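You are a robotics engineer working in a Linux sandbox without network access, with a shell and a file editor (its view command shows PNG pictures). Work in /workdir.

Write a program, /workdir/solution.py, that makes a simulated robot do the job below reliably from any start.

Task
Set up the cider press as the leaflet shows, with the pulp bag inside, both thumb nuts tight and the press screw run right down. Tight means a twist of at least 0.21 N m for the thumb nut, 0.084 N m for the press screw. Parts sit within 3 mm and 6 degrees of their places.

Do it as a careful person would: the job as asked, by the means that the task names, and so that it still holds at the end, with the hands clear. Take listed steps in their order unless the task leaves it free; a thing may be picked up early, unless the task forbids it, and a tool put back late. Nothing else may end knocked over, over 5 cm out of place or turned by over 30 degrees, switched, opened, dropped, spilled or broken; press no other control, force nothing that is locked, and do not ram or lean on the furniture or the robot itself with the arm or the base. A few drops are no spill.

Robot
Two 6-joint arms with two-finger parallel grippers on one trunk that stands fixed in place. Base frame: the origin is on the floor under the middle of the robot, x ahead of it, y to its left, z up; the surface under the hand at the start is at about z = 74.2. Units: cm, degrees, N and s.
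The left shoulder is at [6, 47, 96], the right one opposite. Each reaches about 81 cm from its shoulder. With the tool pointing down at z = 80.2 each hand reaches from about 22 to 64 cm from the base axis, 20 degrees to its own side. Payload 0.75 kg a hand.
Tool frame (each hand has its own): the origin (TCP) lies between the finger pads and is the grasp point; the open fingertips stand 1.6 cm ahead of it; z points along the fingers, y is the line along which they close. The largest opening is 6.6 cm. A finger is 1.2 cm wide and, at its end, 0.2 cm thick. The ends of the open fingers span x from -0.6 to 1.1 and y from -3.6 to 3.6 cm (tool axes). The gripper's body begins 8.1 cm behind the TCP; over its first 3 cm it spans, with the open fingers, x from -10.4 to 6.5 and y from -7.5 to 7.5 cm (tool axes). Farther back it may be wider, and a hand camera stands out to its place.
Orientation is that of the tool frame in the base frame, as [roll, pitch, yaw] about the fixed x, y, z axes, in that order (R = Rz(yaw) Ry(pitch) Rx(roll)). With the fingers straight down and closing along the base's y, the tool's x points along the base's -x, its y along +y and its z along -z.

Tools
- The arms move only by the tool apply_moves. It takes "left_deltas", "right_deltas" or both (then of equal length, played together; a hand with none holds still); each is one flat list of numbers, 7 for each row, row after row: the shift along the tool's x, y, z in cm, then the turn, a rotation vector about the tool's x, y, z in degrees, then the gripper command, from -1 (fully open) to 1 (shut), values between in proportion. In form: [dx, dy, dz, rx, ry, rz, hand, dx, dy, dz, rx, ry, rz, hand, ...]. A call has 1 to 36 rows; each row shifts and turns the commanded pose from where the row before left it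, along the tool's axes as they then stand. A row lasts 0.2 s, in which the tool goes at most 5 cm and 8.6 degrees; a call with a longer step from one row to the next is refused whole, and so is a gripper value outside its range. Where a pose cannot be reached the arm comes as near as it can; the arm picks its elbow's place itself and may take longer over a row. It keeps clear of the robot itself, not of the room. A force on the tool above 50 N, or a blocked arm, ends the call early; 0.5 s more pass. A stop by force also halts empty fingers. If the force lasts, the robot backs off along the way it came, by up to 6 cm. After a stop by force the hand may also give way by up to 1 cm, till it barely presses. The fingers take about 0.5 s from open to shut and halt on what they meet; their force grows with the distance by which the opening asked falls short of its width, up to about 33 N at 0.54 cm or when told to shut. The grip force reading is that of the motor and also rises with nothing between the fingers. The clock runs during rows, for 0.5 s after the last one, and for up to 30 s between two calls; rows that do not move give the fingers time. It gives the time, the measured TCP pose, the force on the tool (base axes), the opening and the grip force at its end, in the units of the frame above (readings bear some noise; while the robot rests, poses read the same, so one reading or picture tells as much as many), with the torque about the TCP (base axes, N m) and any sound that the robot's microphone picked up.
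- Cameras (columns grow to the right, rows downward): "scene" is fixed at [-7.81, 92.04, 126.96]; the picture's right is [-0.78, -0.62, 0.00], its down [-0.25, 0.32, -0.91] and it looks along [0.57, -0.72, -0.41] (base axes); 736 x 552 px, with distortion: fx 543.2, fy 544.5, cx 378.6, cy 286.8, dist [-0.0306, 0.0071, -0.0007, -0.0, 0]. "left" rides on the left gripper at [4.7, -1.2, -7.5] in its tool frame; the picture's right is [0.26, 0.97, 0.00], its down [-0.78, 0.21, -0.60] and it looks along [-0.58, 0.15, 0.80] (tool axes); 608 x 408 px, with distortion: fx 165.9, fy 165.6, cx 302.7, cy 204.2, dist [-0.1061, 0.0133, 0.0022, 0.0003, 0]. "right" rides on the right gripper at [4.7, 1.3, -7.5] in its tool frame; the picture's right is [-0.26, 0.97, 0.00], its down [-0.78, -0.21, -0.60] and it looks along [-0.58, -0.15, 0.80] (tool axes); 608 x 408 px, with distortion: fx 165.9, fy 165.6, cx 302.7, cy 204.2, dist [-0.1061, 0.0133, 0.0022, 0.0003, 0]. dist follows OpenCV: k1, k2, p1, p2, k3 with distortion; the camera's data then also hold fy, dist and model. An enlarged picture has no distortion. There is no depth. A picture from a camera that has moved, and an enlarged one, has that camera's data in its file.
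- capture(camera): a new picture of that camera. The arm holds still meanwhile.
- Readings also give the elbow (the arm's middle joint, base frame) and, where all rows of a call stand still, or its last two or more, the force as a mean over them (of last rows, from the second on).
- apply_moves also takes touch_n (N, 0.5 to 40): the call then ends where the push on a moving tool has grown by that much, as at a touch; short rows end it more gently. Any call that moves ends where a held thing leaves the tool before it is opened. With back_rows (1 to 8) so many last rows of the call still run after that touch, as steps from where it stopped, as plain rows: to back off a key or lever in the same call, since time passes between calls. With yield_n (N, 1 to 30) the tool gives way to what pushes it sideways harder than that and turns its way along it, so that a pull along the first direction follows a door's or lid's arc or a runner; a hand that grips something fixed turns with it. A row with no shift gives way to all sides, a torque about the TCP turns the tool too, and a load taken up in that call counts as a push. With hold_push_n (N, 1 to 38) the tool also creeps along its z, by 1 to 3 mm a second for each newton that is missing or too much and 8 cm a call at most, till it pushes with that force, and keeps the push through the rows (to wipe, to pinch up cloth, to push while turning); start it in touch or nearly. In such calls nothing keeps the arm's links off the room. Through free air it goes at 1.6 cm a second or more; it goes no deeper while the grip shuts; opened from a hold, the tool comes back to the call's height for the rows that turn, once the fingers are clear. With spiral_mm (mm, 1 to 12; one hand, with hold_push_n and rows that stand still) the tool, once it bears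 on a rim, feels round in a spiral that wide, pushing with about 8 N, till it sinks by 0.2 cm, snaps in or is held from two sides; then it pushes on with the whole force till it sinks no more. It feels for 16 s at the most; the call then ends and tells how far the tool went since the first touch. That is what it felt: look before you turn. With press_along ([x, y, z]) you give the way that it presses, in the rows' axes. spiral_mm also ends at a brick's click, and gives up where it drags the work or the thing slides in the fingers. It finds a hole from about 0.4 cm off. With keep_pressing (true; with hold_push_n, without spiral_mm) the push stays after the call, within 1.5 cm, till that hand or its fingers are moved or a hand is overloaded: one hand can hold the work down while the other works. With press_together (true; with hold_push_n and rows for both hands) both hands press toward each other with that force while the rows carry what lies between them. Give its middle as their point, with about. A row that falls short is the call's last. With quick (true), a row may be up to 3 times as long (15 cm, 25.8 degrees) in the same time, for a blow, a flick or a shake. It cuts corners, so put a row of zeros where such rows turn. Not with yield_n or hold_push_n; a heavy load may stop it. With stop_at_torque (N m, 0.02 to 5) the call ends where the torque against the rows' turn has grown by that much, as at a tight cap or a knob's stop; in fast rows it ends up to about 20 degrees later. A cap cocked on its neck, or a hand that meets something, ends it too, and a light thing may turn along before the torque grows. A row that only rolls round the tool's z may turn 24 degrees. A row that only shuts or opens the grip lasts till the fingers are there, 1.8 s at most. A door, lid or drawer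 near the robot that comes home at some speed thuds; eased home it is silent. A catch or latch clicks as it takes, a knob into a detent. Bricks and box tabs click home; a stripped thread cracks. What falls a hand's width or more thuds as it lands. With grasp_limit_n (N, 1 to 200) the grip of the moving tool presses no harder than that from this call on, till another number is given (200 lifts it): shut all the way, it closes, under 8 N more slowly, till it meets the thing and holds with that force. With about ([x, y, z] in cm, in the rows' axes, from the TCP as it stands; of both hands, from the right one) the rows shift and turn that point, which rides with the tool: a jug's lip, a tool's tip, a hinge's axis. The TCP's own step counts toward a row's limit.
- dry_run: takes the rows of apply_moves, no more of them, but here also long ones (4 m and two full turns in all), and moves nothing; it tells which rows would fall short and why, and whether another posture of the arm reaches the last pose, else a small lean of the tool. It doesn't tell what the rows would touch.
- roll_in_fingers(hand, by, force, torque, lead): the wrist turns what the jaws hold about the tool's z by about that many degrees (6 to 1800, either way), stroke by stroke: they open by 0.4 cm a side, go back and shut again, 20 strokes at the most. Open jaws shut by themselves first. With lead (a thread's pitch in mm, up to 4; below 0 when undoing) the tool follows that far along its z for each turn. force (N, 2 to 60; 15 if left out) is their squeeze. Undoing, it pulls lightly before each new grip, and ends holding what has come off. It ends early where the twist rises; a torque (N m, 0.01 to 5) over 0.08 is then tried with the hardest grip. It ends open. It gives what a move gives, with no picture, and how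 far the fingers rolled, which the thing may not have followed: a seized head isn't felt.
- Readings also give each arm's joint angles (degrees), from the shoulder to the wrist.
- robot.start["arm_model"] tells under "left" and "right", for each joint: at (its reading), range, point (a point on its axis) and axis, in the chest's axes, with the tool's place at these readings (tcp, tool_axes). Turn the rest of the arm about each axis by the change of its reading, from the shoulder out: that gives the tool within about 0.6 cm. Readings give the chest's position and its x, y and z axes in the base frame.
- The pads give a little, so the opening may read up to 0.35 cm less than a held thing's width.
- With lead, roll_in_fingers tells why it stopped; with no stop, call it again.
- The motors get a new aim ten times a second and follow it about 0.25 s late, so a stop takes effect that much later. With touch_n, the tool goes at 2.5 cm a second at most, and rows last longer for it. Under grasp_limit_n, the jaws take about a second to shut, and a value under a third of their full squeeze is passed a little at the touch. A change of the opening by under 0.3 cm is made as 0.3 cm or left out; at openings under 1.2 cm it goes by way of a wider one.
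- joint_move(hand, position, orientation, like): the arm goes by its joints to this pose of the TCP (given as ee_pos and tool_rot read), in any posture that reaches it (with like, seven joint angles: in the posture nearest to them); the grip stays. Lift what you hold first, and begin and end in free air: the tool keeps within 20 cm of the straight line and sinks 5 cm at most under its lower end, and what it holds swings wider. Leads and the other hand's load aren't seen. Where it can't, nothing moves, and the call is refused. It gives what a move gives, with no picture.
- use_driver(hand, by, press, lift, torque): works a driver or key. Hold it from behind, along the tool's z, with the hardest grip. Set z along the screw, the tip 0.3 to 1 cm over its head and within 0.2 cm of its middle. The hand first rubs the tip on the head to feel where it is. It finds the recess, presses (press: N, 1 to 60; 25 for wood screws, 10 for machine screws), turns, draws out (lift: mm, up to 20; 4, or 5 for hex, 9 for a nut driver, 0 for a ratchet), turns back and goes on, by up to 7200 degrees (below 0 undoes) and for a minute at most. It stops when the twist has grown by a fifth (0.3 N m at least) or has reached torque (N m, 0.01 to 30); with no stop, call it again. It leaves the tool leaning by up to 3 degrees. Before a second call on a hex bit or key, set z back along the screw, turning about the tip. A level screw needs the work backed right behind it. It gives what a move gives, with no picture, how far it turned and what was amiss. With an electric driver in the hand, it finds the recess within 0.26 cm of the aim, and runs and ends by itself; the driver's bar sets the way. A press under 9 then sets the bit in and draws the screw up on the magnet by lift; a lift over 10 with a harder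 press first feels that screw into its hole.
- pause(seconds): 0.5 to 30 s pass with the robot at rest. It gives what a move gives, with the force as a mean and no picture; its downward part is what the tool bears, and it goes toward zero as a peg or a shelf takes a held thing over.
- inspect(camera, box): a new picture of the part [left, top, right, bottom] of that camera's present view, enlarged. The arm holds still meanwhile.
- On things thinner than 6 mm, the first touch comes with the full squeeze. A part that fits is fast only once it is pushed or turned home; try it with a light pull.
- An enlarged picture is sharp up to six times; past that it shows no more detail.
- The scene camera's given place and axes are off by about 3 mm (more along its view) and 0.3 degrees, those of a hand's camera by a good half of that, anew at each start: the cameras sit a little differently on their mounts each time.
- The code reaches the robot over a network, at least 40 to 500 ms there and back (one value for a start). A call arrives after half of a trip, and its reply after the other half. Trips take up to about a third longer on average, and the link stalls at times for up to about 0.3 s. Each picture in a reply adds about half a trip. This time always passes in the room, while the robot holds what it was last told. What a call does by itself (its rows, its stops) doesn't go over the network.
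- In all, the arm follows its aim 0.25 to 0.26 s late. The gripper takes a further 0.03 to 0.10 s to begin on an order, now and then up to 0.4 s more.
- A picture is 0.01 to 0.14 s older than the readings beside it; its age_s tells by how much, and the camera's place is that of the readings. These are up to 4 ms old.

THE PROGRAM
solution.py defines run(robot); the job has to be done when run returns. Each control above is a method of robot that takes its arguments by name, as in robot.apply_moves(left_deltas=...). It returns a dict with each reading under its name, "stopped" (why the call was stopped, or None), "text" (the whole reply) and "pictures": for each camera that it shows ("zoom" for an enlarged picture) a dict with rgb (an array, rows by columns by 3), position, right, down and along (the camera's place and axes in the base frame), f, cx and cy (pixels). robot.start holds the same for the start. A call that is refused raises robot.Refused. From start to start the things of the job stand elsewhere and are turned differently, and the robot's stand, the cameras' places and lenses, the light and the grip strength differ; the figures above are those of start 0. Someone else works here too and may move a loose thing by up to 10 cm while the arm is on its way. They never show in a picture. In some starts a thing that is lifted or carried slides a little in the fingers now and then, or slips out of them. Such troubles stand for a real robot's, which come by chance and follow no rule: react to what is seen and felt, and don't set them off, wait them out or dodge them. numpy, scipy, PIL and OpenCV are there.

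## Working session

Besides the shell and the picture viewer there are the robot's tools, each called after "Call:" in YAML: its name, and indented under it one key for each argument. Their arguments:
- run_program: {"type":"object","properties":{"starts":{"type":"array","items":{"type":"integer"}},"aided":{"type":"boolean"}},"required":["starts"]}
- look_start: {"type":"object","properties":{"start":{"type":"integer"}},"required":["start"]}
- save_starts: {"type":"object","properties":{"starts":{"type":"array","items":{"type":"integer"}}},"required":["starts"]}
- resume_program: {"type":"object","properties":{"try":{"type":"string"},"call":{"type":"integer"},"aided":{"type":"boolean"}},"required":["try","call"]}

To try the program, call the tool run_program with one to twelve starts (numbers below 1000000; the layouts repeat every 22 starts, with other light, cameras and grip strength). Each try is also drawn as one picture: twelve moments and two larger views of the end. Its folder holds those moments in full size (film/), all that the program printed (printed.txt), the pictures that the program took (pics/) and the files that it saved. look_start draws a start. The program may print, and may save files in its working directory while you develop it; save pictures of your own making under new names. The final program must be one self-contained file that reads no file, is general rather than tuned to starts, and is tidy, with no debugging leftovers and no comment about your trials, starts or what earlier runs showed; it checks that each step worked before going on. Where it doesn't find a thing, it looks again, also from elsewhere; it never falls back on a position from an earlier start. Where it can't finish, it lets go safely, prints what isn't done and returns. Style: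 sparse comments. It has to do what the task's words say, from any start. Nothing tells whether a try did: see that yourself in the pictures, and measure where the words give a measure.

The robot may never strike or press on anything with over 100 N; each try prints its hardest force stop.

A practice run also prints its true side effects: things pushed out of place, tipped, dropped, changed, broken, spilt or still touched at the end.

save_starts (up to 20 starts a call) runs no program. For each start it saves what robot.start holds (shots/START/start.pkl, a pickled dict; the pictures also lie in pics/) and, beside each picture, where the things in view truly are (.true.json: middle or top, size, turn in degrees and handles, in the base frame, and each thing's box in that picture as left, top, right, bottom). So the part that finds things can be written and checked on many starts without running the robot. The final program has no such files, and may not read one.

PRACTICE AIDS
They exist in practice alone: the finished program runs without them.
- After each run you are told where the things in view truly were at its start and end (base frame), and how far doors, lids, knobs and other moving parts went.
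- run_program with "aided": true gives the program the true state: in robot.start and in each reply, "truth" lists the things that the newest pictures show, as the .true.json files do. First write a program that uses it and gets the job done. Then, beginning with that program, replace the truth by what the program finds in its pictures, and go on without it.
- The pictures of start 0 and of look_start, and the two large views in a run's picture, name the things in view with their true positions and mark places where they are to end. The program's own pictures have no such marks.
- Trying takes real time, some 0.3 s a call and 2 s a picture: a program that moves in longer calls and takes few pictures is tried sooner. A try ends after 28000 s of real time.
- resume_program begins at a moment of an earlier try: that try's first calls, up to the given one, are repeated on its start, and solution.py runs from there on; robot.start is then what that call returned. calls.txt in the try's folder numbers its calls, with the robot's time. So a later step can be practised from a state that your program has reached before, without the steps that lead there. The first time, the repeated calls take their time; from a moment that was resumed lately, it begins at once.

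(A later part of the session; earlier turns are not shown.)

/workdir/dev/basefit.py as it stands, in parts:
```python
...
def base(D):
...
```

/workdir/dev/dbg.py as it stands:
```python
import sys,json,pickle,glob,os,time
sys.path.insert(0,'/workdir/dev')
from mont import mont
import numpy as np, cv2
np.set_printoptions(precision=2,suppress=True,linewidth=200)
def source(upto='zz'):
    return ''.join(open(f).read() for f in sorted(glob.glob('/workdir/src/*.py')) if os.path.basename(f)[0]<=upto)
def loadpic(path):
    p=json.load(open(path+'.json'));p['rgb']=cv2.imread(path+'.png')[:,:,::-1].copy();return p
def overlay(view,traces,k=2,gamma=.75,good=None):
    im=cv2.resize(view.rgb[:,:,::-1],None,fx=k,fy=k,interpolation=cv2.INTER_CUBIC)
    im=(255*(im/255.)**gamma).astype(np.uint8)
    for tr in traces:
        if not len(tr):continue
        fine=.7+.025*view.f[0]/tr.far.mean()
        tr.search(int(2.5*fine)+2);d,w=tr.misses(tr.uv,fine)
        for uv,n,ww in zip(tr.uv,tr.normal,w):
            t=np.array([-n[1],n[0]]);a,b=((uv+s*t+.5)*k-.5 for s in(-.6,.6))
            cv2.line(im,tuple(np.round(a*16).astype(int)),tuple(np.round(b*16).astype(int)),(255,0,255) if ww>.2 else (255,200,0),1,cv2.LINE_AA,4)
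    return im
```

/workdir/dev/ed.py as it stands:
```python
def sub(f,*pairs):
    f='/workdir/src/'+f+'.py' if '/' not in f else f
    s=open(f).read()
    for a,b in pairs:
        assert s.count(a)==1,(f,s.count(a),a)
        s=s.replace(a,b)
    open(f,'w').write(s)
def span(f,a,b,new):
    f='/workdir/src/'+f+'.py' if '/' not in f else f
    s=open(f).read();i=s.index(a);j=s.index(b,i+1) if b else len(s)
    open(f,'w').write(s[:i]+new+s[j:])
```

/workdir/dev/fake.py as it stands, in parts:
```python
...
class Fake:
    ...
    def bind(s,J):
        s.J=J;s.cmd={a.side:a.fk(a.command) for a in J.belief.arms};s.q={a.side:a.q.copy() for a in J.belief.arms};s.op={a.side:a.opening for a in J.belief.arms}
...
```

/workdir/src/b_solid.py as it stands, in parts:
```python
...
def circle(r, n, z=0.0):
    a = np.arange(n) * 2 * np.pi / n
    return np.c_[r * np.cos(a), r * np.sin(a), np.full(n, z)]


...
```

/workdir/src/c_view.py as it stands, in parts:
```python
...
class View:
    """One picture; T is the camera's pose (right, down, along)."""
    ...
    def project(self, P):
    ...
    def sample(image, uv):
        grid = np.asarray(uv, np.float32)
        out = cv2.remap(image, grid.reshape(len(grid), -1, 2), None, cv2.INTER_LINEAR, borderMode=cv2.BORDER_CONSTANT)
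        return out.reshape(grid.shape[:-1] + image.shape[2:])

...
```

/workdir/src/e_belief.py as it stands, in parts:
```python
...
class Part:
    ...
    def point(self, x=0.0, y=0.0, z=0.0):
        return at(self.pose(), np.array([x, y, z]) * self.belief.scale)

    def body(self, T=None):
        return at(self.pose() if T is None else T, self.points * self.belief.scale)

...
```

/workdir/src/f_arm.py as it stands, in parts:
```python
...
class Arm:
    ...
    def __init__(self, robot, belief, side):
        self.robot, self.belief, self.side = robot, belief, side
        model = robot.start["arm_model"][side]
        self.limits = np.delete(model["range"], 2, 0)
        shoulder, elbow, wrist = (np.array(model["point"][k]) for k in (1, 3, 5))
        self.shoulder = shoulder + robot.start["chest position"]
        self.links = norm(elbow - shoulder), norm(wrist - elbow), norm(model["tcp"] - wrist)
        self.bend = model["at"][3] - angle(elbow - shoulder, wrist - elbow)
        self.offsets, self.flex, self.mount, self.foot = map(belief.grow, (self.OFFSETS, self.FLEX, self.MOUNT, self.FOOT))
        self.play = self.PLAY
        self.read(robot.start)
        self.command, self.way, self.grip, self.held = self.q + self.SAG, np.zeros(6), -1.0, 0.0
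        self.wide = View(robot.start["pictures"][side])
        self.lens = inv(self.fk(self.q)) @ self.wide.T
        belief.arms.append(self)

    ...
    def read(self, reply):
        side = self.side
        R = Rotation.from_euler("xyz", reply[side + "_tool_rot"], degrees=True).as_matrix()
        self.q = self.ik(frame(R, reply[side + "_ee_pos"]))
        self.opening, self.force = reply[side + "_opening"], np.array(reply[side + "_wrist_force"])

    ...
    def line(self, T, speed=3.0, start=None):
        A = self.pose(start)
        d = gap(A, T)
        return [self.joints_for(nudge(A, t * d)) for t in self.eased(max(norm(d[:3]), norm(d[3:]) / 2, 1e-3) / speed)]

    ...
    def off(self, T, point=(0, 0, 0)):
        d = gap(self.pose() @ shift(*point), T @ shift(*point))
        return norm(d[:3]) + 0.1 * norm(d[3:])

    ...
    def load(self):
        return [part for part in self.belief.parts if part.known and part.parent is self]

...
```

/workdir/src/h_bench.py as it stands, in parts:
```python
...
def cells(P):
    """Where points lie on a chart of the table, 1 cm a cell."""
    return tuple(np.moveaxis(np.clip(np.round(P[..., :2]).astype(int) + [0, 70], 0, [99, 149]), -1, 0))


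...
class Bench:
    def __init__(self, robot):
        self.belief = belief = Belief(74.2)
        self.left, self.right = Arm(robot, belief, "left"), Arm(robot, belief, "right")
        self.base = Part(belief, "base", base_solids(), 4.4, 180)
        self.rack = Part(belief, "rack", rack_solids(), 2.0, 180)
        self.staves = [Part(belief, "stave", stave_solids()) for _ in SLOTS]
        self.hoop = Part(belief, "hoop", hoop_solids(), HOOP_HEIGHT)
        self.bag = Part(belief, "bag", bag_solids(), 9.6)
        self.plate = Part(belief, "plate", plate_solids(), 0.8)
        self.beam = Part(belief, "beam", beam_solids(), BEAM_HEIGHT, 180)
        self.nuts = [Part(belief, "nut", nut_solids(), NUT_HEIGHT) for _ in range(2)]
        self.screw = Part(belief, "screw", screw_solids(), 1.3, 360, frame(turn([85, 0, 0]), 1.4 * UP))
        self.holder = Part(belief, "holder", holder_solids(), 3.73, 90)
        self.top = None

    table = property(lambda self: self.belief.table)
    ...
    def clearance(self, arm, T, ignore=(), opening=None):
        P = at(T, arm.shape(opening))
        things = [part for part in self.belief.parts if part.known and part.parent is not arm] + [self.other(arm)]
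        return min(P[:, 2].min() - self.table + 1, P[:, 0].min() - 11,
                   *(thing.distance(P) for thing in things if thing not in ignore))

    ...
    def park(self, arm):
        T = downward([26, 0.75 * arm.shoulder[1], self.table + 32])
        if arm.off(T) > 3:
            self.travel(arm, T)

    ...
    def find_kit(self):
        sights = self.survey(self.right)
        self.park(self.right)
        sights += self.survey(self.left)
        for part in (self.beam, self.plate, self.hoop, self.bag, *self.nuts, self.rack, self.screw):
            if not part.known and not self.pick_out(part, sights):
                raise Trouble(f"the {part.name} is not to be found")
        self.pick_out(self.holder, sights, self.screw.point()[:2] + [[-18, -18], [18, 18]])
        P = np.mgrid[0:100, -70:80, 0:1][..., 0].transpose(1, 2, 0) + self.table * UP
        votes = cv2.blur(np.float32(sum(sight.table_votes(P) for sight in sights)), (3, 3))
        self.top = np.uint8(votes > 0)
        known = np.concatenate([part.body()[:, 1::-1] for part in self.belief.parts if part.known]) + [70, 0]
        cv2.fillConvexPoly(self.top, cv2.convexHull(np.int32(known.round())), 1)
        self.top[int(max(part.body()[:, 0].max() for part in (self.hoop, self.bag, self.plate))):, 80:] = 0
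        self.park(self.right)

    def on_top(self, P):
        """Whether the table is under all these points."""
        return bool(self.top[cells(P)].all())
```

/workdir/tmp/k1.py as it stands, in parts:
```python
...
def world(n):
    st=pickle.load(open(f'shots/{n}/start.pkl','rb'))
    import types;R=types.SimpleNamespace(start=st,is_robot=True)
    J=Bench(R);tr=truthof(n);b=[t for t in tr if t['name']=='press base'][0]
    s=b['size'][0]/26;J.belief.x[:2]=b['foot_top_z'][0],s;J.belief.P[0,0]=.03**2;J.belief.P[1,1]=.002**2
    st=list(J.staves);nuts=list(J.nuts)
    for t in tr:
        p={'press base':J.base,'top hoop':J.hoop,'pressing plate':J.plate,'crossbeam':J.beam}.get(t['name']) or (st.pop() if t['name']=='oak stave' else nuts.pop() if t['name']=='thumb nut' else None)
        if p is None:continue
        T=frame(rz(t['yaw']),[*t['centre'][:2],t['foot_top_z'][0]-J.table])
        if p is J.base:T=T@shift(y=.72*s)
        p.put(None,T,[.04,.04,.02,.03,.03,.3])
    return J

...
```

```bash
cd /workdir; cat src/i_hands.py src/j_job.py; cat dev/fake.py tmp/t1.py dev/m_a.py dev/harness.py
```

```text
class Grip:
    """A hold on a part: the point between the pads, how far ahead of the TCP it lies, and the hand's tilt."""

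    def __init__(self, point, width, tilt=0.0, ahead=0.0, way=0.0, play=1.8):
        self.point, self.width, self.tilt, self.ahead, self.way, self.play = point, width, tilt, ahead, way, play

    def pose(self, scale):
        return downward(np.multiply(self.point, scale), self.tilt, self.way) @ shift(z=-self.ahead)

    def opening(self, scale):
        return min(self.width * scale + self.play, 6.6)


def low_grip(y, floor, width, tilt):
    """A grip whose fingertips just clear the floor."""
    return Grip((0, y, floor + 0.25 + 0.6 * np.cos(tilt * RAD) + np.sin(tilt * RAD)), width, tilt, 1.05)


TILTS = (0, 15, 30)
GRIPS = {"nut": [low_grip(0, 0, 2.9, tilt) for tilt in TILTS],
         "plate": [low_grip(0, 0.85, 4.28, tilt) for tilt in TILTS],
         "beam": [low_grip(0, 0, 2.92, tilt) for tilt in TILTS],
         "hoop": [low_grip(y, 0.3, 1.65, tilt) for tilt in TILTS for y in (-5.6, 5.6)],
         "bag": [low_grip(0, 9.7, 1.9, tilt) for tilt in (*TILTS, 42)]}


class Hands(Bench):
    def best_turn(self, arm, part, T, G, opening, rise=3.0, ignore=(), step=None):
        """Merit and pose of the best of the part's like turns at T, for a hand that holds it at G."""
        choices = []
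        for a in range(0, 360, step or part.period or 20):
            E = T @ frame(rz(a)) @ G
            merit = self.merit(arm, E, (part, *ignore), opening)
            choices.append((merit + min(arm.spare(moved(E, rise * UP)) - 5, 0), T @ frame(rz(a))))
        return max(choices, key=lambda choice: choice[0])

    def plan_grip(self, arm, part, grips, goal=None, rise=3.0, ignore=()):
        """Merit and grip for taking the part from where it is, and for setting it at the goal."""
        choices = []
        for grip in grips:
            G, opening = grip.pose(self.scale), grip.opening(self.scale)
            merit = self.best_turn(arm, part, part.pose(), G, opening)[0] - grip.tilt / 25
            if goal is not None:
                merit += self.best_turn(arm, part, goal, G, grip.width + 0.8, rise, ignore)[0]
            choices.append((merit, grip))
        return max(choices, key=lambda choice: choice[0])

    def close_in(self, arm, T, point=(0, 0, 0), tolerance=0.1, way=UP):
        """Comes down to T in shrinking steps, until the point of the hand is over its place."""
        arm.glide(moved(T, 0.6 * way), 1.5)
        for _ in range(6):
            arm.glide(T, 1.0)
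            miss = at(T, point) - at(arm.pose(), point)
            log("close_in", miss, gap(arm.pose(), T)[3:])
            if norm(miss - 0.7 * way * (miss @ way)) < tolerance:
                break

    def attach(self, arm, part, G, width):
        """Shuts the hand on the part, which the pads centre; tells whether it is held."""
        arm.fingers(0)
        log("grip", part.name, arm.opening, width * self.scale)
        if not -0.65 < arm.opening - width * self.scale < 0.35:
            return False
        slip = gap(G, inv(part.pose()) @ arm.pose())
        across = G[:3, 1]
        slip = np.r_[slip[:3] - across * (slip[:3] @ across), across * (slip[3:] @ across)]
        part.put(arm, inv(nudge(G, slip)), IN_HAND)
        arm.held = arm.opening
        return True

    def reach_for(self, arm, part, grip, back):
        """Sights the part from close by; gives the hand's pose in the part's frame."""
        G, opening = grip.pose(self.scale), grip.opening(self.scale)
        for _ in range(3):
            merit, T = self.best_turn(arm, part, part.pose(), G, opening)
            if merit < -12:
                raise Trouble(f"the {arm.side} hand cannot get at the {part.name}")
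            hold = inv(part.pose()) @ T @ G
            self.travel(arm, arm.within(T @ G @ shift(z=-back)))
            if self.sight(arm, part) and norm((part.pose() @ hold - T @ G)[:3, 3]) < 1.5:
                return hold
        raise Trouble(f"the {part.name} does not show clearly")

    def sight(self, arm, part):
        """Checks on the part from where the hand is; if it is gone, finds it again and says no."""
        if self.look(arm, [part] + [part.parent] * isinstance(part.parent, Part), needed=0.45):
            return True
        self.find_again(arm, part.parent if isinstance(part.parent, Part) else part)
        return False

    def pick(self, arm, part, grip, back=5.0, lift=3.0):
        arm.fingers(grip.opening(self.scale))
        for _ in range(3):
            hold = self.reach_for(arm, part, grip, back)
            T = part.pose() @ hold
            way = -T[:3, 2] if grip.tilt > 50 else UP
            self.close_in(arm, moved(T, 2.2 * way), tolerance=0.2, way=way)
            if not self.sight(arm, part):
                continue
            T = part.pose() @ hold
            self.close_in(arm, T, (0, 0, 1), 0.12, way)
            if arm.off(T) < 0.7 and self.attach(arm, part, hold, grip.width):
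                arm.glide(moved(arm.pose(), lift * UP), 1.2)
                return
            arm.fingers(grip.opening(self.scale))
            arm.glide(arm.within(moved(arm.pose(), back * way)), 1.5)
        raise Trouble(f"the {part.name} cannot be taken")

    def let_go(self, arm, part, parent, sigma, play=0.8, rise=4.0):
        ground = shift(z=self.table) if parent is None else parent.pose()
        part.put(parent, inv(ground) @ part.pose(), sigma)
        arm.fingers(arm.held + play)
        arm.glide(arm.within(moved(arm.pose(), rise * UP)), 1.5)

    def lower(self, arm, part, goal, depth, marks, push=0.4, ignore=(), foot=(0, 0, 0), step=None):
        """Lowers the held part to goal(), a seat this deep; gives how far it stayed above it."""
        T = self.best_turn(arm, part, goal(), inv(part.local()), arm.held + 0.8, depth + 1.5, ignore, step)[1]
        twist = inv(goal()) @ T

        def hand(height):
            return moved(goal() @ twist @ inv(part.local()), height * UP)

        self.travel(arm, arm.within(hand(depth + 2.0)))
        for attempt in range(7):
            part.doubt(IN_HAND / 2)
            for height in (depth + 1.0, depth + 0.3):
                self.look(arm, [part, *marks], np.r_[part.body(), part.body(goal())])
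                self.close_in(arm, hand(height), at(part.local(), foot), 0.3 if height > depth + 0.5 else 0.08)
            arm.glide(hand(max(depth - 0.9, -push)), 0.5, free=False)
            short = (at(part.pose(), foot) - at(goal() @ twist, foot))[2]
            log("lower", part.name, attempt, short, depth, gap(arm.pose(), hand(short)), arm.force)
            if short < depth - 0.45 or depth < 0.5:
                arm.glide(hand(-push), 0.7, free=False)
                short = (part.point() - goal()[:3, 3])[2]
                log("seated", part.name, short, gap(arm.pose(), hand(short)), arm.force)
                return short
            arm.glide(hand(depth + 1.0), 1.0)
        raise Trouble(f"the {part.name} does not go in")

    def set_down(self, arm, part, spot):
        self.lower(arm, part, lambda: shift(z=self.table) @ spot, 0, [])
        self.let_go(arm, part, None, ON_TABLE)
        self.lay(part, frame(rz(heading(part.pose()[:3, 0])), flat(part.point())))
        self.sight(arm, part)

    def hand_over(self, giver, taker, part, grip, place):
        """The giver holds the part at a place between the arms, and the taker grips it there."""
        G = grip.pose(self.scale)
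        taker.fingers(grip.opening(self.scale))
        self.travel(taker, place @ G @ shift(z=-7))
        self.travel(giver, place @ inv(part.local()))
        giver.settle(place @ inv(part.local()), 0.5)
        part.doubt(IN_HAND * 2)
        for back in (4.5, 2.4, 0):
            if not self.look(taker, [part]):
                raise Trouble(f"the {part.name} does not show in the {giver.side} hand")
            self.close_in(taker, part.pose() @ G @ shift(z=-back), tolerance=0.3 if back else 0.12)
        if not self.attach(taker, part, G, grip.width):
            taker.fingers(grip.opening(self.scale))
            taker.glide(taker.pose() @ shift(z=-7))
            raise Trouble(f"the {taker.side} hand missed the {part.name}")
        giver.fingers(giver.held + 2.2)
        giver.glide(giver.pose() @ shift(z=-7))

    def spot_for(self, part, barred):
        """A free place for the part within the left arm's reach, as near as there is one."""
        others = np.concatenate([p.body() for p in self.belief.parts if p.known and p is not part])
        margin = 3.2 if part in self.nuts else 2.2
        edge = cv2.distanceTransform(self.top, cv2.DIST_L2, 5)
        room = np.minimum(np.minimum(distances(others) - margin, barred - 2.5), edge - 2)
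        grid = np.mgrid[20:70, -20:65, 0:1].reshape(3, -1).T
        spare = np.array([self.left.stretch(p + (self.table + 3) * UP) for p in grid])
        grid = grid[(spare > (1 if part in self.nuts else -4)) & (spare < 30)]
        choices = []
        for a in (0, 30, -30, 60, -60, 90) if part.period else (0,):
            R = rz(heading(part.pose()[:3, 0]) + a)
            least = room[cells(grid[:, None] + part.body(frame(R)))].min(1)
            cost = np.linalg.norm(grid - flat(part.point()), axis=1) - 3 * np.minimum(least, 2.5) + abs(a) / 15
            choices += [(c, R, p) for c, p in zip(cost[least >= 0], grid[least >= 0])]
        for _, R, p in sorted(choices, key=lambda choice: choice[0])[:120:3]:
            T = frame(R, p + self.table * UP)
            later = self.best_turn(self.left, part, T, GRIPS[part.name][0].pose(self.scale), 5.0)[0]
            if later > -6 or part not in self.nuts:
                for arm in (self.left, self.right):
                    if self.plan_grip(arm, part, GRIPS[part.name], T)[0] > -9:
                        return arm, frame(R, p)
        return None

    def shift_part(self, arm, part, spot):
        self.park(self.other(arm))
        self.pick(arm, part, self.plan_grip(arm, part, GRIPS[part.name], moved(spot, self.table * UP))[1])
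        self.set_down(arm, part, spot)

    def towed(self, side, way):
        """The base's poses, centimetre by centimetre, while one post is drawn along a line."""
        post, axle = flat(self.base.point(side * POST)), flat(self.base.point(-side * 2.9))
        for _ in range(36):
            along = unit(post - axle)
            yield frame(rz(heading(side * along)), post - POST * self.scale * along + self.table * UP)
            post, axle = post + bearing(way), post - (POST + 2.9) * self.scale * along

    def tow_poses(self, track, side, swerve):
        posts = [at(T, [side * POST * self.scale, 0, 6.0]) for T in track]
        return [downward(p, 60, heading(p - self.left.shoulder) + swerve) for p in posts]

    def tows(self, lack):
        """Ways to draw the base until nothing lacks, the cheapest first, with the parts that must make way."""
        costs = {self.plate: 1.5, self.hoop: 2, self.beam: 2.5, self.bag: 3, **dict.fromkeys(self.nuts, 1)}
        things = [p for p in self.belief.parts if p.known and p.parent is None and p is not self.base]
        found = []
        for side in (-1, 1):
            for way in range(0, 360, 10):
                track = list(self.towed(side, way))
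                end = next((k for k, T in enumerate(track) if lack(T) < -1), None)
                if not end or bearing(way) @ track[0][:3, 0] * side < -0.2:
                    continue
                track = track[:end + 1]
                swept = np.concatenate([self.base.body(T) for T in track[1:]])
                lane, now = distances(swept), distances(self.base.body())
                blockers = [p for p in things if lane[cells(p.body())].min() < min(2.2, now[cells(p.body())].min())]
                if self.on_top(swept) and all(p in costs for p in blockers):
                    found += [(sum(costs[p] for p in moving) + end / 15, side, track, moving, swept)
                              for moving in (blockers, blockers + [self.bag])[:1 + (self.bag in set(things) - set(blockers))]]
        return sorted(found, key=lambda tow: tow[0])

    def plan_tow(self, lack):
        left, ignore = self.left, [self.base, self.right] + [p for p in self.belief.parts if p.parent is self.base]
        for _, side, track, blockers, swept in self.tows(lack)[:40]:
            choices = []
            for swerve in (0, -15, 15, -30, 30, -45, 45):
                poses = self.tow_poses(track[::3] + track[-1:], side, swerve)
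                poses += [poses[0] @ shift(z=-5), poses[-1] @ shift(z=-4)]
                back = [at(T, BODY_CLOUD) for T in poses]
                own = min(self.base.distance(P, T) for P, T in zip(back, track[::3] + track[-1:]))
                choices.append((min(self.merit(left, T, ignore + blockers, 3.5) for T in poses) + 20 * min(own - 0.7, 0),
                                swerve, np.concatenate(back)))
            merit, swerve, hand = max(choices, key=lambda choice: choice[0])
            if merit < -5:
                continue
            moves, places = [], {part: part.start for part in blockers}
            for part in sorted(blockers, key=lambda p: -np.ptp(p.points[:, :2])):
                spot = self.spot_for(part, distances(np.r_[swept, hand[hand[:, 2] < part.body()[:, 2].max() + 2.5]]))
                if spot is None:
                    break
                moves.append((spot[0], part, spot[1]))
                part.start = spot[1]
            for part, start in places.items():
                part.start = start
            if len(moves) == len(blockers):
                return side, track, swerve, moves
        raise Trouble("the base cannot be brought within reach")

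    def tow(self, lack):
        """Draws the base by a post until lack(its pose) is gone."""
        left, base = self.left, self.base
        for _ in range(8):
            if lack(base.pose()) <= 0:
                return
            side, track, swerve, moves = self.plan_tow(lack)
            log("tow", side, len(track), track[-1][:3, 3], swerve, [(a.side, p.name, s[:2, 3]) for a, p, s in moves])
            for move in moves:
                self.shift_part(*move)
            self.park(self.right)
            left.fingers(3.6)
            first = self.tow_poses(track[:1], side, swerve)[0]
            self.travel(left, first @ shift(z=-6))
            if not self.sight(left, base) or norm(base.point() - track[0][:3, 3]) > 1.5:
                continue
            first = self.tow_poses([base.pose()], side, swerve)[0]
            self.close_in(left, first, tolerance=0.25, way=-first[:3, 2])
            left.fingers(0)
            log("post", left.opening)
            if left.opening > 0.8:
                path = [left.joints_for(T) for T in self.tow_poses(track, side, swerve)]
                left.follow(path[1:], free=False)
                post = flat(left.pose()[:3, 3])
                log("towed", post, flat(left.pose(path[-1])[:3, 3]), left.force)
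                T = min(track, key=lambda T: norm(flat(at(T, [side * POST * self.scale, 0, 0])) - post))
                base.put(None, frame(T[:3, :3], post - side * POST * self.scale * T[:3, 0]), [0.8, 0.8, 0.1, 0.2, 0.2, 5])
                left.glide(left.pose(), 1.0)
            left.fingers(3.6)
            left.glide(left.pose() @ shift(z=-4.5), 1.5)
            self.close_view(left, base)
            self.belief.best_fit(left, left.picture(base.body(), 14), [base], base.slot, (0, -5, 5, -10, 10, -15, 15))
            self.sight(left, base)
        raise Trouble("the base does not come within reach")


# ---------------------------------------------------------------- the job

class Job(Hands):
    def lack_for_basket(self, T):
        return -min(self.left.stretch(at(T, p * self.scale)) for p in circle(5.33, 10, RING_TOP + STAVE_LENGTH + 1))

    def lack_for_screws(self, T):
        points = [(x, 0, STUD_TOP + 3) for x in (-POST, POST)] + [(0, 0, POST_TOP + 2.8 + SCREW_LENGTH)]
        return -min(self.left.stretch(at(T, p)) for p in np.array(points) * self.scale)
"""Kinematic stand-in for the robot: catches planning faults offline."""
exec(open('/workdir/dev/off.py').read())
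import types
class Fake:
    is_robot=True
    def __init__(s):s.t=0;s.n=0;s.worst=(9,'')
    def bind(s,J):
        s.J=J;s.cmd={a.side:a.fk(a.command) for a in J.belief.arms};s.q={a.side:a.q.copy() for a in J.belief.arms};s.op={a.side:a.opening for a in J.belief.arms}
    def reply(s):
        r=dict(stopped=None,text='',time=s.t);Rec.t=s.t;Rec.n=s.n
        for a in s.J.belief.arms:
            T=a.fk(s.q[a.side]);r[a.side+'_ee_pos']=T[:3,3];r[a.side+'_tool_rot']=Rotation.from_matrix(T[:3,:3]).as_euler('xyz',degrees=True)
            r[a.side+'_opening']=s.op[a.side];r[a.side+'_wrist_force']=[0,0,0];r[a.side+'_moment']=[0,0,0]
        return r
    def apply_moves(s,**k):
        s.n+=1;s.t+=.8
        for a in s.J.belief.arms:
            rows=np.reshape(k.get(a.side+'_deltas',[]),(-1,7));assert len(rows)<=36
            for r in rows:
                assert norm(r[:3])<=5 and (norm(r[3:6])<=8.6 or norm(r[3:5])==0 and abs(r[5])<=24),r
                s.t+=.2;s.cmd[a.side]=s.cmd[a.side]@frame(turn(r[3:6]),r[:3]);c=a.ik(s.cmd[a.side])-a.SAG
                s.q[a.side]=np.clip(s.q[a.side],c-a.PLAY,c+a.PLAY)
                assert a.room(c)>-13,('joint limit',a.side,c)
                if r[6]<1:s.op[a.side]=3.3*(1-r[6])
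                elif not a.load():
                    f=sys._getframe(1)
                    while f and 'width' not in f.f_locals:f=f.f_back
                    s.op[a.side]=f.f_locals['width']*s.J.scale-.2 if f else 1.33
        return s.reply()
    def roll_in_fingers(s,**k):
        s.n+=1;s.t+=10;r=s.reply();r['text']='twist reached';return r
    def pause(s,**k):return s.reply()
def picture(arm,points=None,margin=0):arm.robot.t+=.3;arm.robot.n+=1;return arm.wide
Arm.picture=picture
Belief.observe=lambda s,arm,view,parts,needed=.4:dict.fromkeys(parts,.9)
Arm.follow=_fol
LOG=[]
def log(*a):LOG.append(a)
def kit(n):
    f=sorted(glob.glob(f'/workdir/runs/*_start{n}/cp_*_kit.pkl'))
    if not f:return None
    F=Fake();J=load(f[-1],F);J.__class__=Job;F.bind(J);return J,F
def chart(J,k=4,extra=(),title=''):
    im=cv2.resize(np.dstack([J.top*70+150]*3).astype(np.uint8),None,fx=k,fy=k,interpolation=cv2.INTER_NEAREST)
    px=lambda P:np.int32((np.asarray(P)[...,1::-1]+[70.5,.5])*k)
    col=dict(base=(0,90,0),rack=(0,50,100),stave=(0,150,220),hoop=(120,120,120),bag=(0,200,200),plate=(60,140,0),beam=(0,0,220),nut=(0,120,255),screw=(200,0,200),holder=(0,0,90))
    for p in J.belief.parts:
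        if p.known:
            for s in p.solids:cv2.fillConvexPoly(im,cv2.convexHull(px(at(p.pose(),at(s.T,s.points)*J.scale))),col[p.name])
    for T in extra:
        for s in J.base.solids[2:6:3]:cv2.polylines(im,[cv2.convexHull(px(at(T,at(s.T,s.points)*J.scale)))],True,(255,0,0),1)
    for a in J.belief.arms:cv2.circle(im,tuple(px(a.shoulder).tolist()),51*k,(255,120,0),1)
    im=np.ascontiguousarray(im[10*k:85*k,15*k:145*k][::-1,::-1]);cv2.putText(im,title,(5,20),0,.7,(0,0,0),2);return im
exec(open('/workdir/dev/fake.py').read())
for n in map(int,sys.argv[1:]):
    k=kit(n)
    if not k:continue
    J,F=k;LOG.clear();t0=time.time();b=J.base.point()[:2]
    try:J.tow(J.lack_for_basket)
    except Trouble as e:print('TROUBLE',e)
    print(n,b,'t %.0f cpu %.0f'%(F.t,time.time()-t0),*[a[1:] for a in LOG if a[0]=='tow'],'%.0f'%heading(J.base.pose()[:3,0]))
def run(robot):
    robot=Rec(robot);J=Job(robot)
    try:
        J.calibrate();log('CAL',J.left.error(),J.right.error(),J.table,J.scale)
        J.find_kit();cv2.imwrite('top.png',J.top[::-1,::-1]*255)
        log('KIT',J.belief.x[J.left.foot],J.belief.x[J.right.foot],J.table,J.scale)
        dump(J,'cp_%04d_kit.pkl'%Rec.n)
    except Trouble as e:log('TROUBLE',e);print('TROUBLE',e)


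# ================================================================ DEV HARNESS
import sys, os, pickle, time, io
sys.path.insert(0, '/workdir/dev')
import dbg
cv2.setNumThreads(1)
np.set_printoptions(precision=2, suppress=True, linewidth=200)
class _P(pickle.Pickler):
    def persistent_id(s, o):
        if isinstance(o, type) and globals().get(o.__name__) is o and o.__module__ == View.__module__: return ('c', o.__name__)
        if isinstance(o, Rec) or getattr(o, 'is_robot', False) is True: return ('r', '')
class _U(pickle.Unpickler):
    robot = None
    def persistent_load(s, p): return globals()[p[1]] if p[0] == 'c' else s.robot
def dump(o, path):
    with open(path, 'wb') as f: _P(f).dump(o)
def load(path, robot=None):
    u = _U(open(path, 'rb')); u.robot = robot; return u.load()
_vi = View.__init__
def _vinit(s, picture): _vi(s, picture); s.pic = picture
def _vset(s, st): _vinit(s, st[0]); s.__dict__.update(st[1])
View.__init__ = _vinit; View.__setstate__ = _vset
View.__getstate__ = lambda s: (s.pic, {k: v for k, v in s.__dict__.items() if k not in ('pic', 'rgb', 'smooth', 'gx', 'gy', 'maps')})
class Rec:
    n = 0; t = 0; truth = None
    def __init__(s, robot): s.r = robot; s.start = robot.start; s.Refused = robot.Refused; s.log = open('replies.txt', 'w'); s.t0 = time.time()
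    def __getattr__(s, name):
        def f(**k):
            Rec.n += 1
            try: r = getattr(s.r, name)(**k)
            except s.Refused as e: print('REFUSED', Rec.n, name, e); raise
            Rec.t = r.get('time', Rec.t); Rec.truth = r.get('truth', Rec.truth); Rec.last = r
            notes = [l for l in r['text'].split('\n') if l and not l.startswith(('time', 'left_', 'right_', 'chest', 'left joints', 'right joints', 'truth', 'picture', 'Picture'))] if name not in ('capture', 'inspect') else []
            if notes: log('  !', name, ' | '.join(notes)[:400])
            return r
        return f
_logf = None
def log(*a):
    global _logf
    if _logf is None: _logf = open('log.txt', 'w') if os.getcwd().startswith('/workdir/runs') else sys.stdout
    print('#%d t%.0f' % (Rec.n, Rec.t), *a, file=_logf, flush=True)
_obs = Belief.observe; _depth = [0]; SAVE = os.getcwd().startswith('/workdir/runs'); _k = [0]
def _observe(s, arm, view, parts, *a, **k):
    if _depth[0] or not parts: return _obs(s, arm, view, parts, *a, **k)
    _k[0] += 1; tag = 'ob/%04d_%03d' % (Rec.n, _k[0])
    if SAVE: os.makedirs('ob', exist_ok=True); dump((s, arm, view, parts, a, k), tag + '.pkl')
    pre = {p: inv(arm.pose()) @ p.pose() for p in parts}; R = arm.pose()[:3, :3]
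    _depth[0] += 1
    try: r = _obs(s, arm, view, parts, *a, **k)
    finally: _depth[0] -= 1
    def d(p):
        g = gap(pre[p], inv(arm.pose()) @ p.pose()); return np.r_[R @ g[:3], R @ g[3:]]
    log('  ob', _k[0], arm.side[0], 'f%d' % view.f[0], *['%s %.2f %s' % (p.name, r[p], d(p)) for p in parts])
    if SAVE:
        im = dbg.overlay(view, s.trace(arm, view, parts).values(), 1.5)
        cv2.putText(im, ' '.join('%s %.2f' % (p.name, r[p]) for p in parts), (4, 18), 0, .6, (0, 0, 255), 2); cv2.imwrite(tag + '.jpg', im)
    return r
Belief.observe = _observe
_fol = Arm.follow; MOVES = []
def _follow(s, path, free=True, **o):
    q0, c0, w0 = s.q.copy(), s.command.copy(), s.way.copy()
    r = _fol(s, path, free, **o)
    e = gap(s.pose(path[-1]), s.pose())
    log('mv', s.side[0], len(path), s.pose()[:3, 3], 'err', e[:3], 'dq', path[-1] - q0, 'qerr', s.q - path[-1], 'F', s.force.round(0), r or '')
    if SAVE:
        with open('moves.pkl', 'ab') as f: pickle.dump(dict(side=s.side, q0=q0, c0=c0, w0=w0, path=np.array(path), q=s.q, way=s.way, play=s.play, free=free, F=s.force), f)
    return r
Arm.follow = _follow
```

```bash
cd /workdir; cat src/g_find.py; cat tmp/t2.py; cat dev/ed.py dev/build.py dev/off.py; ls runs | tail -30
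```

```text
# ---------------------------------------------------------------- finding things

# Mean and spread of log brightness, log red/green and log green/blue, against the table's colour.
COLOURS = {NOTHING: ([-0.1, 0, 0], [0.3, 0.025, 0.05]), DARK: ([-1.4, -0.38, 0.13], [0.6, 0.13, 0.1]),
           RED: ([-0.75, 0.65, 0.05], [0.4, 0.2, 0.2]), WOOD: ([-0.7, 0.19, 0.3], [0.4, 0.08, 0.13]),
           CLOTH: ([-0.3, 0.05, 0.2], [0.25, 0.05, 0.1]), RACK: ([-1.4, 0.21, 0.14], [0.5, 0.08, 0.13]),
           BRASS: ([-0.5, 0.19, 0.85], [0.45, 0.12, 0.35]), STEEL: ([-0.25, -0.06, -0.09], [0.45, 0.05, 0.07]),
           UNKNOWN: ([-1, 0, 0], [1.2, 0.3, 0.3])}
BENCH = np.array([[18.0, -60.0], [82.0, 68.0]])


class Sight:
    """A view with what fills it: the open table, known things or the hands."""

    def __init__(self, arm, view):
        self.view, self.table = view, arm.belief.table
        grid = np.mgrid[2:view.size[1]:5, 2:view.size[0]:5][::-1].transpose(1, 2, 0)
        uv = grid.reshape(-1, 2)
        self.rays, self.open = view.rays(uv), np.ones(grid.shape[:2], np.float32)
        self.cover(arm.belief.placed(arm))
        ground = view.on_level(uv, self.table)[:, :2]
        bare = (self.open.ravel() > 0) & np.all((ground > BENCH[0] + 8) & (ground < BENCH[1] - 8), 1)
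        self.soft = cv2.blur(view.rgb, (3, 3))
        rgb = self.soft[uv[:, 1], uv[:, 0]][bare if bare.sum() > 50 else slice(None)] + 4.0
        light = rgb.sum(1)
        self.white = np.median(rgb[light >= 0.7 * np.percentile(light, 80)], 0)

    def cover(self, placed):
        self.open *= first_hit(placed, self.view.T[:3, 3], self.rays)[2].reshape(self.open.shape) < 0

    def open_at(self, P, uv):
        ahead = (P - self.view.T[:3, 3]) @ self.view.T[:3, 2] > 8
        return ahead & (self.view.sample(self.open, (uv - 2) / 5) > 0.99)

    def table_votes(self, P):
        """1 where these points look like the bare table, -1 where they don't, 0 where they aren't seen."""
        uv = self.view.project(P)
        light = self.view.sample(self.soft, uv).sum(-1) > 0.55 * self.white.sum()
        return self.open_at(P, uv) * np.where(light, 1, -1)

    def evidence(self, uv):
        """For each material, how likely it is that these pixels show it."""
        r, g, b = np.moveaxis(np.log((self.view.sample(self.soft, uv) + 4.0) / self.white), -1, 0)
        colour = np.stack([(r + g + b) / 3, r - g, g - b], -1).astype(np.float32)
        odds = {material: (1 + (((colour - np.float32(mean)) / np.float32(spread)) ** 2).sum(-1) / 6) ** -4.5 / np.prod(spread)
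                for material, (mean, spread) in COLOURS.items()}
        total = sum(odds.values())
        return {material: np.float32(o / total) for material, o in odds.items()}

    def likeness(self, part, T):
        """How well the colours agree with the part standing at T."""
        uv = self.view.project(part.body(T))
        uv = uv[self.view.inside(uv)]
        if len(uv) < 10:
            return 0.0
        material = first_hit([(part.solids, T, part.belief.scale)], self.view.T[:3, 3], self.view.rays(uv))[1]
        evidence = self.evidence(uv)
        hits = [evidence[m][material == m] for m in set(material) & set(COLOURS) - {NOTHING, UNKNOWN}]
        return float(np.concatenate(hits).mean()) if hits else 0.0

    def candidates(self, part, zone, count=3):
        """The best poses for the part, by its outline and colours in the picture redrawn from above."""
        scale = part.belief.scale
        z, density = self.table + part.level * scale, 3.0
        rest = part.sized(part.rest)
        size = np.linalg.norm(part.body(rest)[:, :2], axis=1).max() + 1.5
        xs, ys = (np.arange(zone[0][k] - size, zone[1][k] + size, 1 / density) for k in (0, 1))
        P = np.stack([*np.meshgrid(xs, ys), np.full((len(ys), len(xs)), z)], -1)
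        uv = self.view.project(P)
        clear = np.float32(self.open_at(P, uv))
        chart = View(dict(rgb=self.view.sample(self.view.rgb, uv), f=400 * density, cx=len(xs) // 2, cy=len(ys) // 2,
                          right=[1, 0, 0], down=[0, 1, 0], along=UP, position=[0, 0, -400]))
        evidence = {m: e * clear for m, e in self.evidence(uv).items()}
        clear = cv2.erode(clear, np.ones((3, 3)))
        edges, faces = self.template(part, rest, size)
        reach = int(size * density) + 1
        best, best_yaw = np.zeros((2, len(ys) - 2 * reach, len(xs) - 2 * reach), np.float32)
        for yaw in np.arange(0, part.period or 1, min(90 / size, 10)):
            R = rz(yaw)[:2, :2]
            marks = [(p, chart.edge_map(round((way + yaw) / 22.5), sign, 1, clear), 1 / len(edges)) for p, way, sign in edges]
            score = np.zeros_like(best)
            for p, image, weight in marks + [(p, evidence[material], weight) for p, material, weight in faces]:
                u, v = np.round(R @ p * density).astype(int) + reach
                score += np.float32(weight) * image[v:v + best.shape[0], u:u + best.shape[1]]
            best_yaw[score > best], best = yaw, np.maximum(score, best)
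        found = []
        for _ in range(count):
            _, score, _, (u, v) = cv2.minMaxLoc(best)
            found.append((score, frame(rz(best_yaw[v, u]), [xs[u + reach], ys[v + reach], 0]) @ rest))
            cv2.circle(best, (u, v), int(0.6 * size * density), 0, -1)
        return found

    @staticmethod
    def template(part, rest, size):
        """Edges (place, direction, sign) and faces (place, material, weight) of the part seen from above."""
        scale = part.belief.scale
        placed, eye = [(part.solids, rest, scale)], np.array([0, 0, 400.0])
        above = View(dict(rgb=np.zeros((300, 300, 3), np.uint8), f=3200, cx=150, cy=150,
                          right=[1, 0, 0], down=[0, -1, 0], along=-UP, position=eye))
        trace = Trace(above, placed, 0, 3)
        P = at(rest, trace.p * scale)
        level = np.flatnonzero(np.abs(P[:, 2] - part.level * scale) < 1.5)
        edges = [(P[i, :2], -heading(trace.normal[i]), int(trace.sign[i])) for i in level[::len(level) // 60 + 1]]
        P = np.random.default_rng(0).uniform(-size, size, (3000, 3)) * [1, 1, 0]
        P = P[np.linalg.norm(P, axis=1) < size]
        far, material, owner = first_hit(placed, eye, (P - eye) / 400)
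        on = np.flatnonzero(np.isin(material, list(COLOURS)) & (np.abs(400 - far - part.level * scale) < 3.5))[:60]
        away = np.linalg.norm(P[:, None] - P[owner >= 0][:400], axis=2).min(1)
        around = np.flatnonzero((owner < 0) & (away > 0.8) & (away < 2.2))[:30]
        main = np.bincount(material[on]).argmax()
        return edges, ([(P[i, :2], material[i], 1 / len(on)) for i in on]
                       + [(P[i, :2], main, -0.7 / len(around)) for i in around])
exec(open('/workdir/dev/fake.py').read())
ims=[chart(kit(n)[0],title=str(n)) for n in (0,1,3,4,6,7,8,9,10,11)];ims+=[ims[0]*0]*2
cv2.imwrite('tmp/a.png',np.vstack([np.hstack(ims[i:i+3]) for i in range(0,12,3)]))
def sub(f,*pairs):
    f='/workdir/src/'+f+'.py' if '/' not in f else f
    s=open(f).read()
    for a,b in pairs:
        assert s.count(a)==1,(f,s.count(a),a)
        s=s.replace(a,b)
    open(f,'w').write(s)
def span(f,a,b,new):
    f='/workdir/src/'+f+'.py' if '/' not in f else f
    s=open(f).read();i=s.index(a);j=s.index(b,i+1) if b else len(s)
    open(f,'w').write(s[:i]+new+s[j:])
import sys; sys.path.insert(0,'/workdir/dev')
from dbg import source
s=source()
if len(sys.argv)>1: s+=open('/workdir/dev/harness.py').read()+'\n'+open(sys.argv[1]).read()
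open('/workdir/solution.py','w').write(s); compile(s,'solution.py','exec')
import sys; sys.path.insert(0,'/workdir/dev')
from dbg import *
exec(source()+open('/workdir/dev/harness.py').read())
008_start3
008_start4
008_start6
008_start7
008_start8
008_start9
009_start0
009_start1
009_start11
009_start3
009_start6
009_start7
009_start8
009_start9
010_start0
010_start2
010_start5
010_start9
011_start0
011_start3
011_start4
011_start6
012_start0
012_start1
012_start10
012_start11
012_start6
012_start7
012_start8
012_start9
```

```bash
cd /workdir; ls shots; python3 - <<'E'
import json,glob
for n in range(12):
    f=glob.glob(f'shots/{n}/**/*scene*.true.json',recursive=True)
    if not f: continue
    d=json.load(open(f[0]))
    L=d if isinstance(d,list) else d.get('things',d)
    if n==0: print(json.dumps(L[0])[:400], [t.get('name') for t in L])
    for t in L:
        if 'leaf' in t.get('name',''): print(n,{k:v for k,v in t.items() if k not in('box','name')})
E
```

```text
0
1
10
11
2
3
4
5
6
7
8
9
{"name": "press base", "centre": [60.3, 6.2, 83.4], "size": [25.4, 19.6, 18.3], "yaw": -91.0, "tilt": 0, "foot_top_z": [74.2, 92.5], "box": [332, 213, 419, 324]} ['press base', 'oak stave', 'oak stave', 'oak stave', 'oak stave', 'oak stave', 'oak stave', 'oak stave', 'oak stave', 'oak stave', 'oak stave', 'top hoop', 'pulp bag', 'pressing plate', 'crossbeam', 'thumb nut']
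```

View /workdir/start0/pics/000_scene.png

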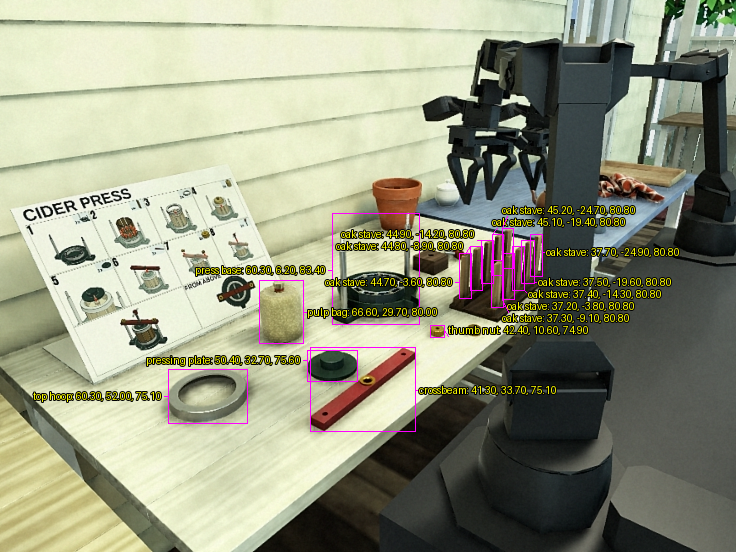

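```bash
cd /workdir; cat > tmp/l1.py <<'E'
exec(open('/workdir/dev/off.py').read())
import json
ims=[]
for n in range(12):
    st=pickle.load(open(f'shots/{n}/start.pkl','rb'));v=View(st['pictures']['scene'])
    L=json.load(open(glob.glob(f'shots/{n}/**/*scene*.true.json',recursive=True)[0]));L=L if isinstance(L,list) else L['things']
    z=L[0]['foot_top_z'][0];k=4
    xs,ys=np.meshgrid(np.arange(100,15,-1/k),np.arange(85,-15,-1/k),indexing='ij')
    im=np.ascontiguousarray(v.sample(v.rgb,v.project(np.stack([xs,ys,0*xs+z],-1)))[...,::-1]).astype(np.uint8)
    for x in range(20,100,10):cv2.line(im,(0,(100-x)*k),(8 if x not in(70,80) else 999,(100-x)*k),(255,0,0));cv2.putText(im,str(x),(8,(100-x)*k+4),0,.4,(255,0,0))
    for y in range(-10,85,10):cv2.putText(im,str(y),((85-y)*k-6,12),0,.4,(0,0,255))
    for t in L:
        if 'stave' not in t['name']:cv2.circle(im,(int((85-t['centre'][1])*k),int((100-t['centre'][0])*k)),3,(255,0,255),-1)
    cv2.putText(im,str(n),(360,330),0,.8,(0,0,255),2);ims.append(im)
cv2.imwrite('tmp/a.png',np.vstack([np.hstack(ims[i:i+4]) for i in range(0,12,4)]))
E
python3 tmp/l1.py
```

```text
(no output)
```

View /workdir/tmp/a.png

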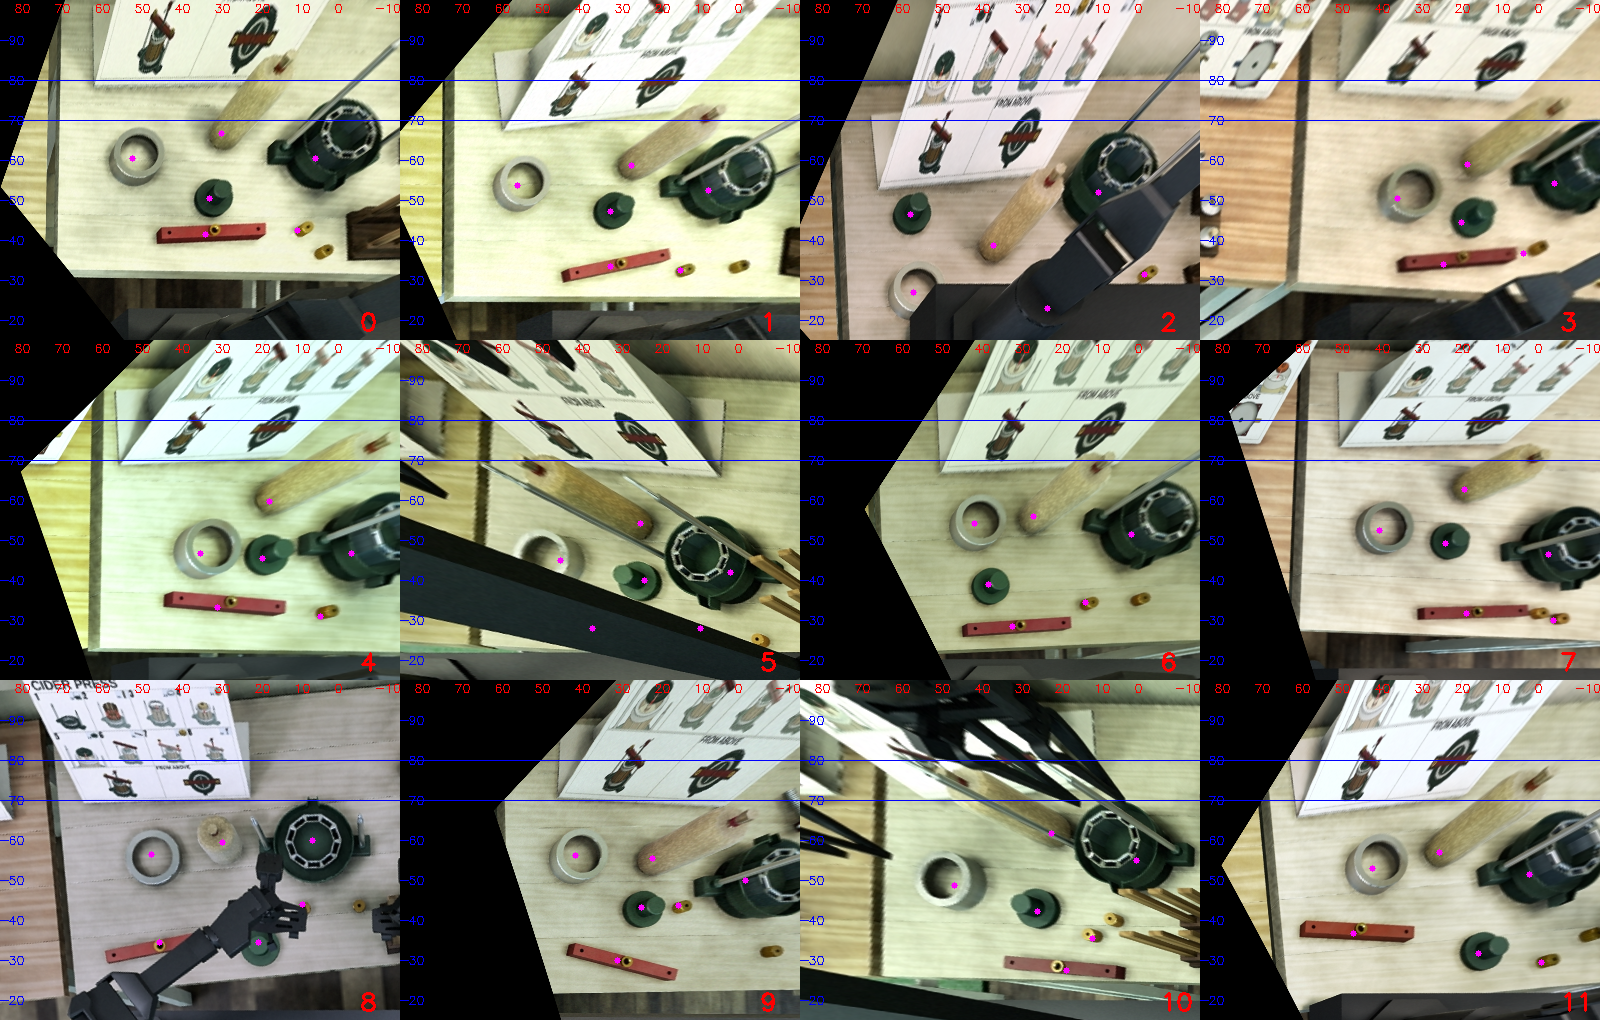

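```bash
cd /workdir; export OMP_NUM_THREADS=1 OPENBLAS_NUM_THREADS=1; python3 - <<'E'
import sys;sys.path.insert(0,'dev')
from ed import *
sub('h_bench',("        self.top = None\n","        self.top, self.back = None, np.inf\n"),
("""        return min(P[:, 2].min() - self.table + 1, P[:, 0].min() - 11,
""","""        leaflet = np.maximum(self.back + 0.55 * (P[:, 2] - self.table) - P[:, 0], 14 - P[:, 1])
        return min(P[:, 2].min() - self.table + 1, P[:, 0].min() - 11, leaflet.min() + 1,
"""))
span('h_bench',"        self.top = np.uint8(votes > 0)","    def on_top",'''        self.chart_table(np.uint8(votes > 0))
        self.park(self.right)

    def chart_table(self, light):
        """Charts the free table: light, of a piece with where the kit lies, and short of the leaflet behind it."""
        known = np.concatenate([part.body()[:, 1::-1] for part in self.belief.parts if part.known]) + [70, 0]
        outline = cv2.convexHull(np.int32(known.round()))
        self.back = max(part.body()[:, 0].max() for part in (self.hoop, self.bag, self.plate)) + 2
        light[int(self.back):, 84:] = 0
        light = cv2.morphologyEx(cv2.fillConvexPoly(light, outline, 1), cv2.MORPH_OPEN, np.ones((7, 7)))
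        pieces = cv2.connectedComponents(light)[1]
        self.top = cv2.fillConvexPoly(np.uint8(pieces == pieces[cells(self.base.point())]), outline, 1)

''')
sub('/workdir/dev/fake.py',("F.bind(J);return J,F","F.bind(J)\n    if not hasattr(J,'back'):J.chart_table(J.top)\n    return J,F"))
E
python3 tmp/t1.py 0 1 3 4 6 7 8 9 10 11 2>&1 | cut -c1-330; python3 tmp/t2.py
```

```text
0 [60.86  7.19] t 113 cpu 4 (-1, 28, array([44.22, 14.91, 74.25]), -15, [('left', 'beam', array([38., 41.])), ('left', 'nut', array([35.,  5.])), ('left', 'nut', array([33., 25.]))]) -16
1 [52.51  7.95] t 86 cpu 3 (-1, 22, array([41.6 , 11.66, 73.43]), -15, [('left', 'beam', array([34., 37.])), ('left', 'nut', array([29., 22.]))]) -18
3 [54.27 -4.16] t 160 cpu 6 (-1, 26, array([44.39, 16.74, 74.57]), 45, [('left', 'beam', array([35., 36.])), ('left', 'plate', array([33., -5.])), ('left', 'bag', array([53., 51.])), ('left', 'nut', array([30.,  6.]))]) -58
4 [47.57 -3.72] t 154 cpu 6 (-1, 21, array([42.2 , 14.39, 74.42]), 45, [('left', 'beam', array([28., 29.])), ('left', 'plate', array([40., 49.])), ('left', 'bag', array([55., 48.])), ('left', 'nut', array([27.,  1.]))]) -69
6 [51.85  2.38] t 63 cpu 3 (-1, 21, array([47.87, 20.  , 73.56]), 45, [('left', 'bag', array([41., 51.]))]) -71
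7 [47.   -2.24] t 91 cpu 3 (-1, 18, array([38.9 ,  8.96, 73.89]), -45, [('left', 'beam', array([38., 35.])), ('left', 'nut', array([31., 25.]))]) -48
8 [58.53  6.74] t 121 cpu 5 (-1, 23, array([50.05, 25.21, 74.04]), -45, [('left', 'plate', array([32., 24.])), ('left', 'bag', array([52., 62.])), ('left', 'nut', array([39.,  6.]))]) -59
9 [48.48 -1.12] t 124 cpu 5 (1, 22, array([36.69,  7.86, 73.41]), -15, [('left', 'beam', array([32., 34.])), ('left', 'nut', array([27., -6.])), ('left', 'nut', array([43., 36.]))]) 150
10 [55.42  0.78] t 155 cpu 6 (-1, 23, array([45.81, 17.31, 73.26]), -45, [('left', 'plate', array([57., 34.])), ('left', 'bag', array([33., -2.])), ('left', 'nut', array([36., 36.])), ('left', 'nut', array([45., 33.]))]) -53
11 [52.11  2.84] t 90 cpu 4 (-1, 27, array([35.86,  7.57, 73.99]), -15, [('left', 'plate', array([28., 29.])), ('left', 'nut', array([28., -5.]))]) -9
```

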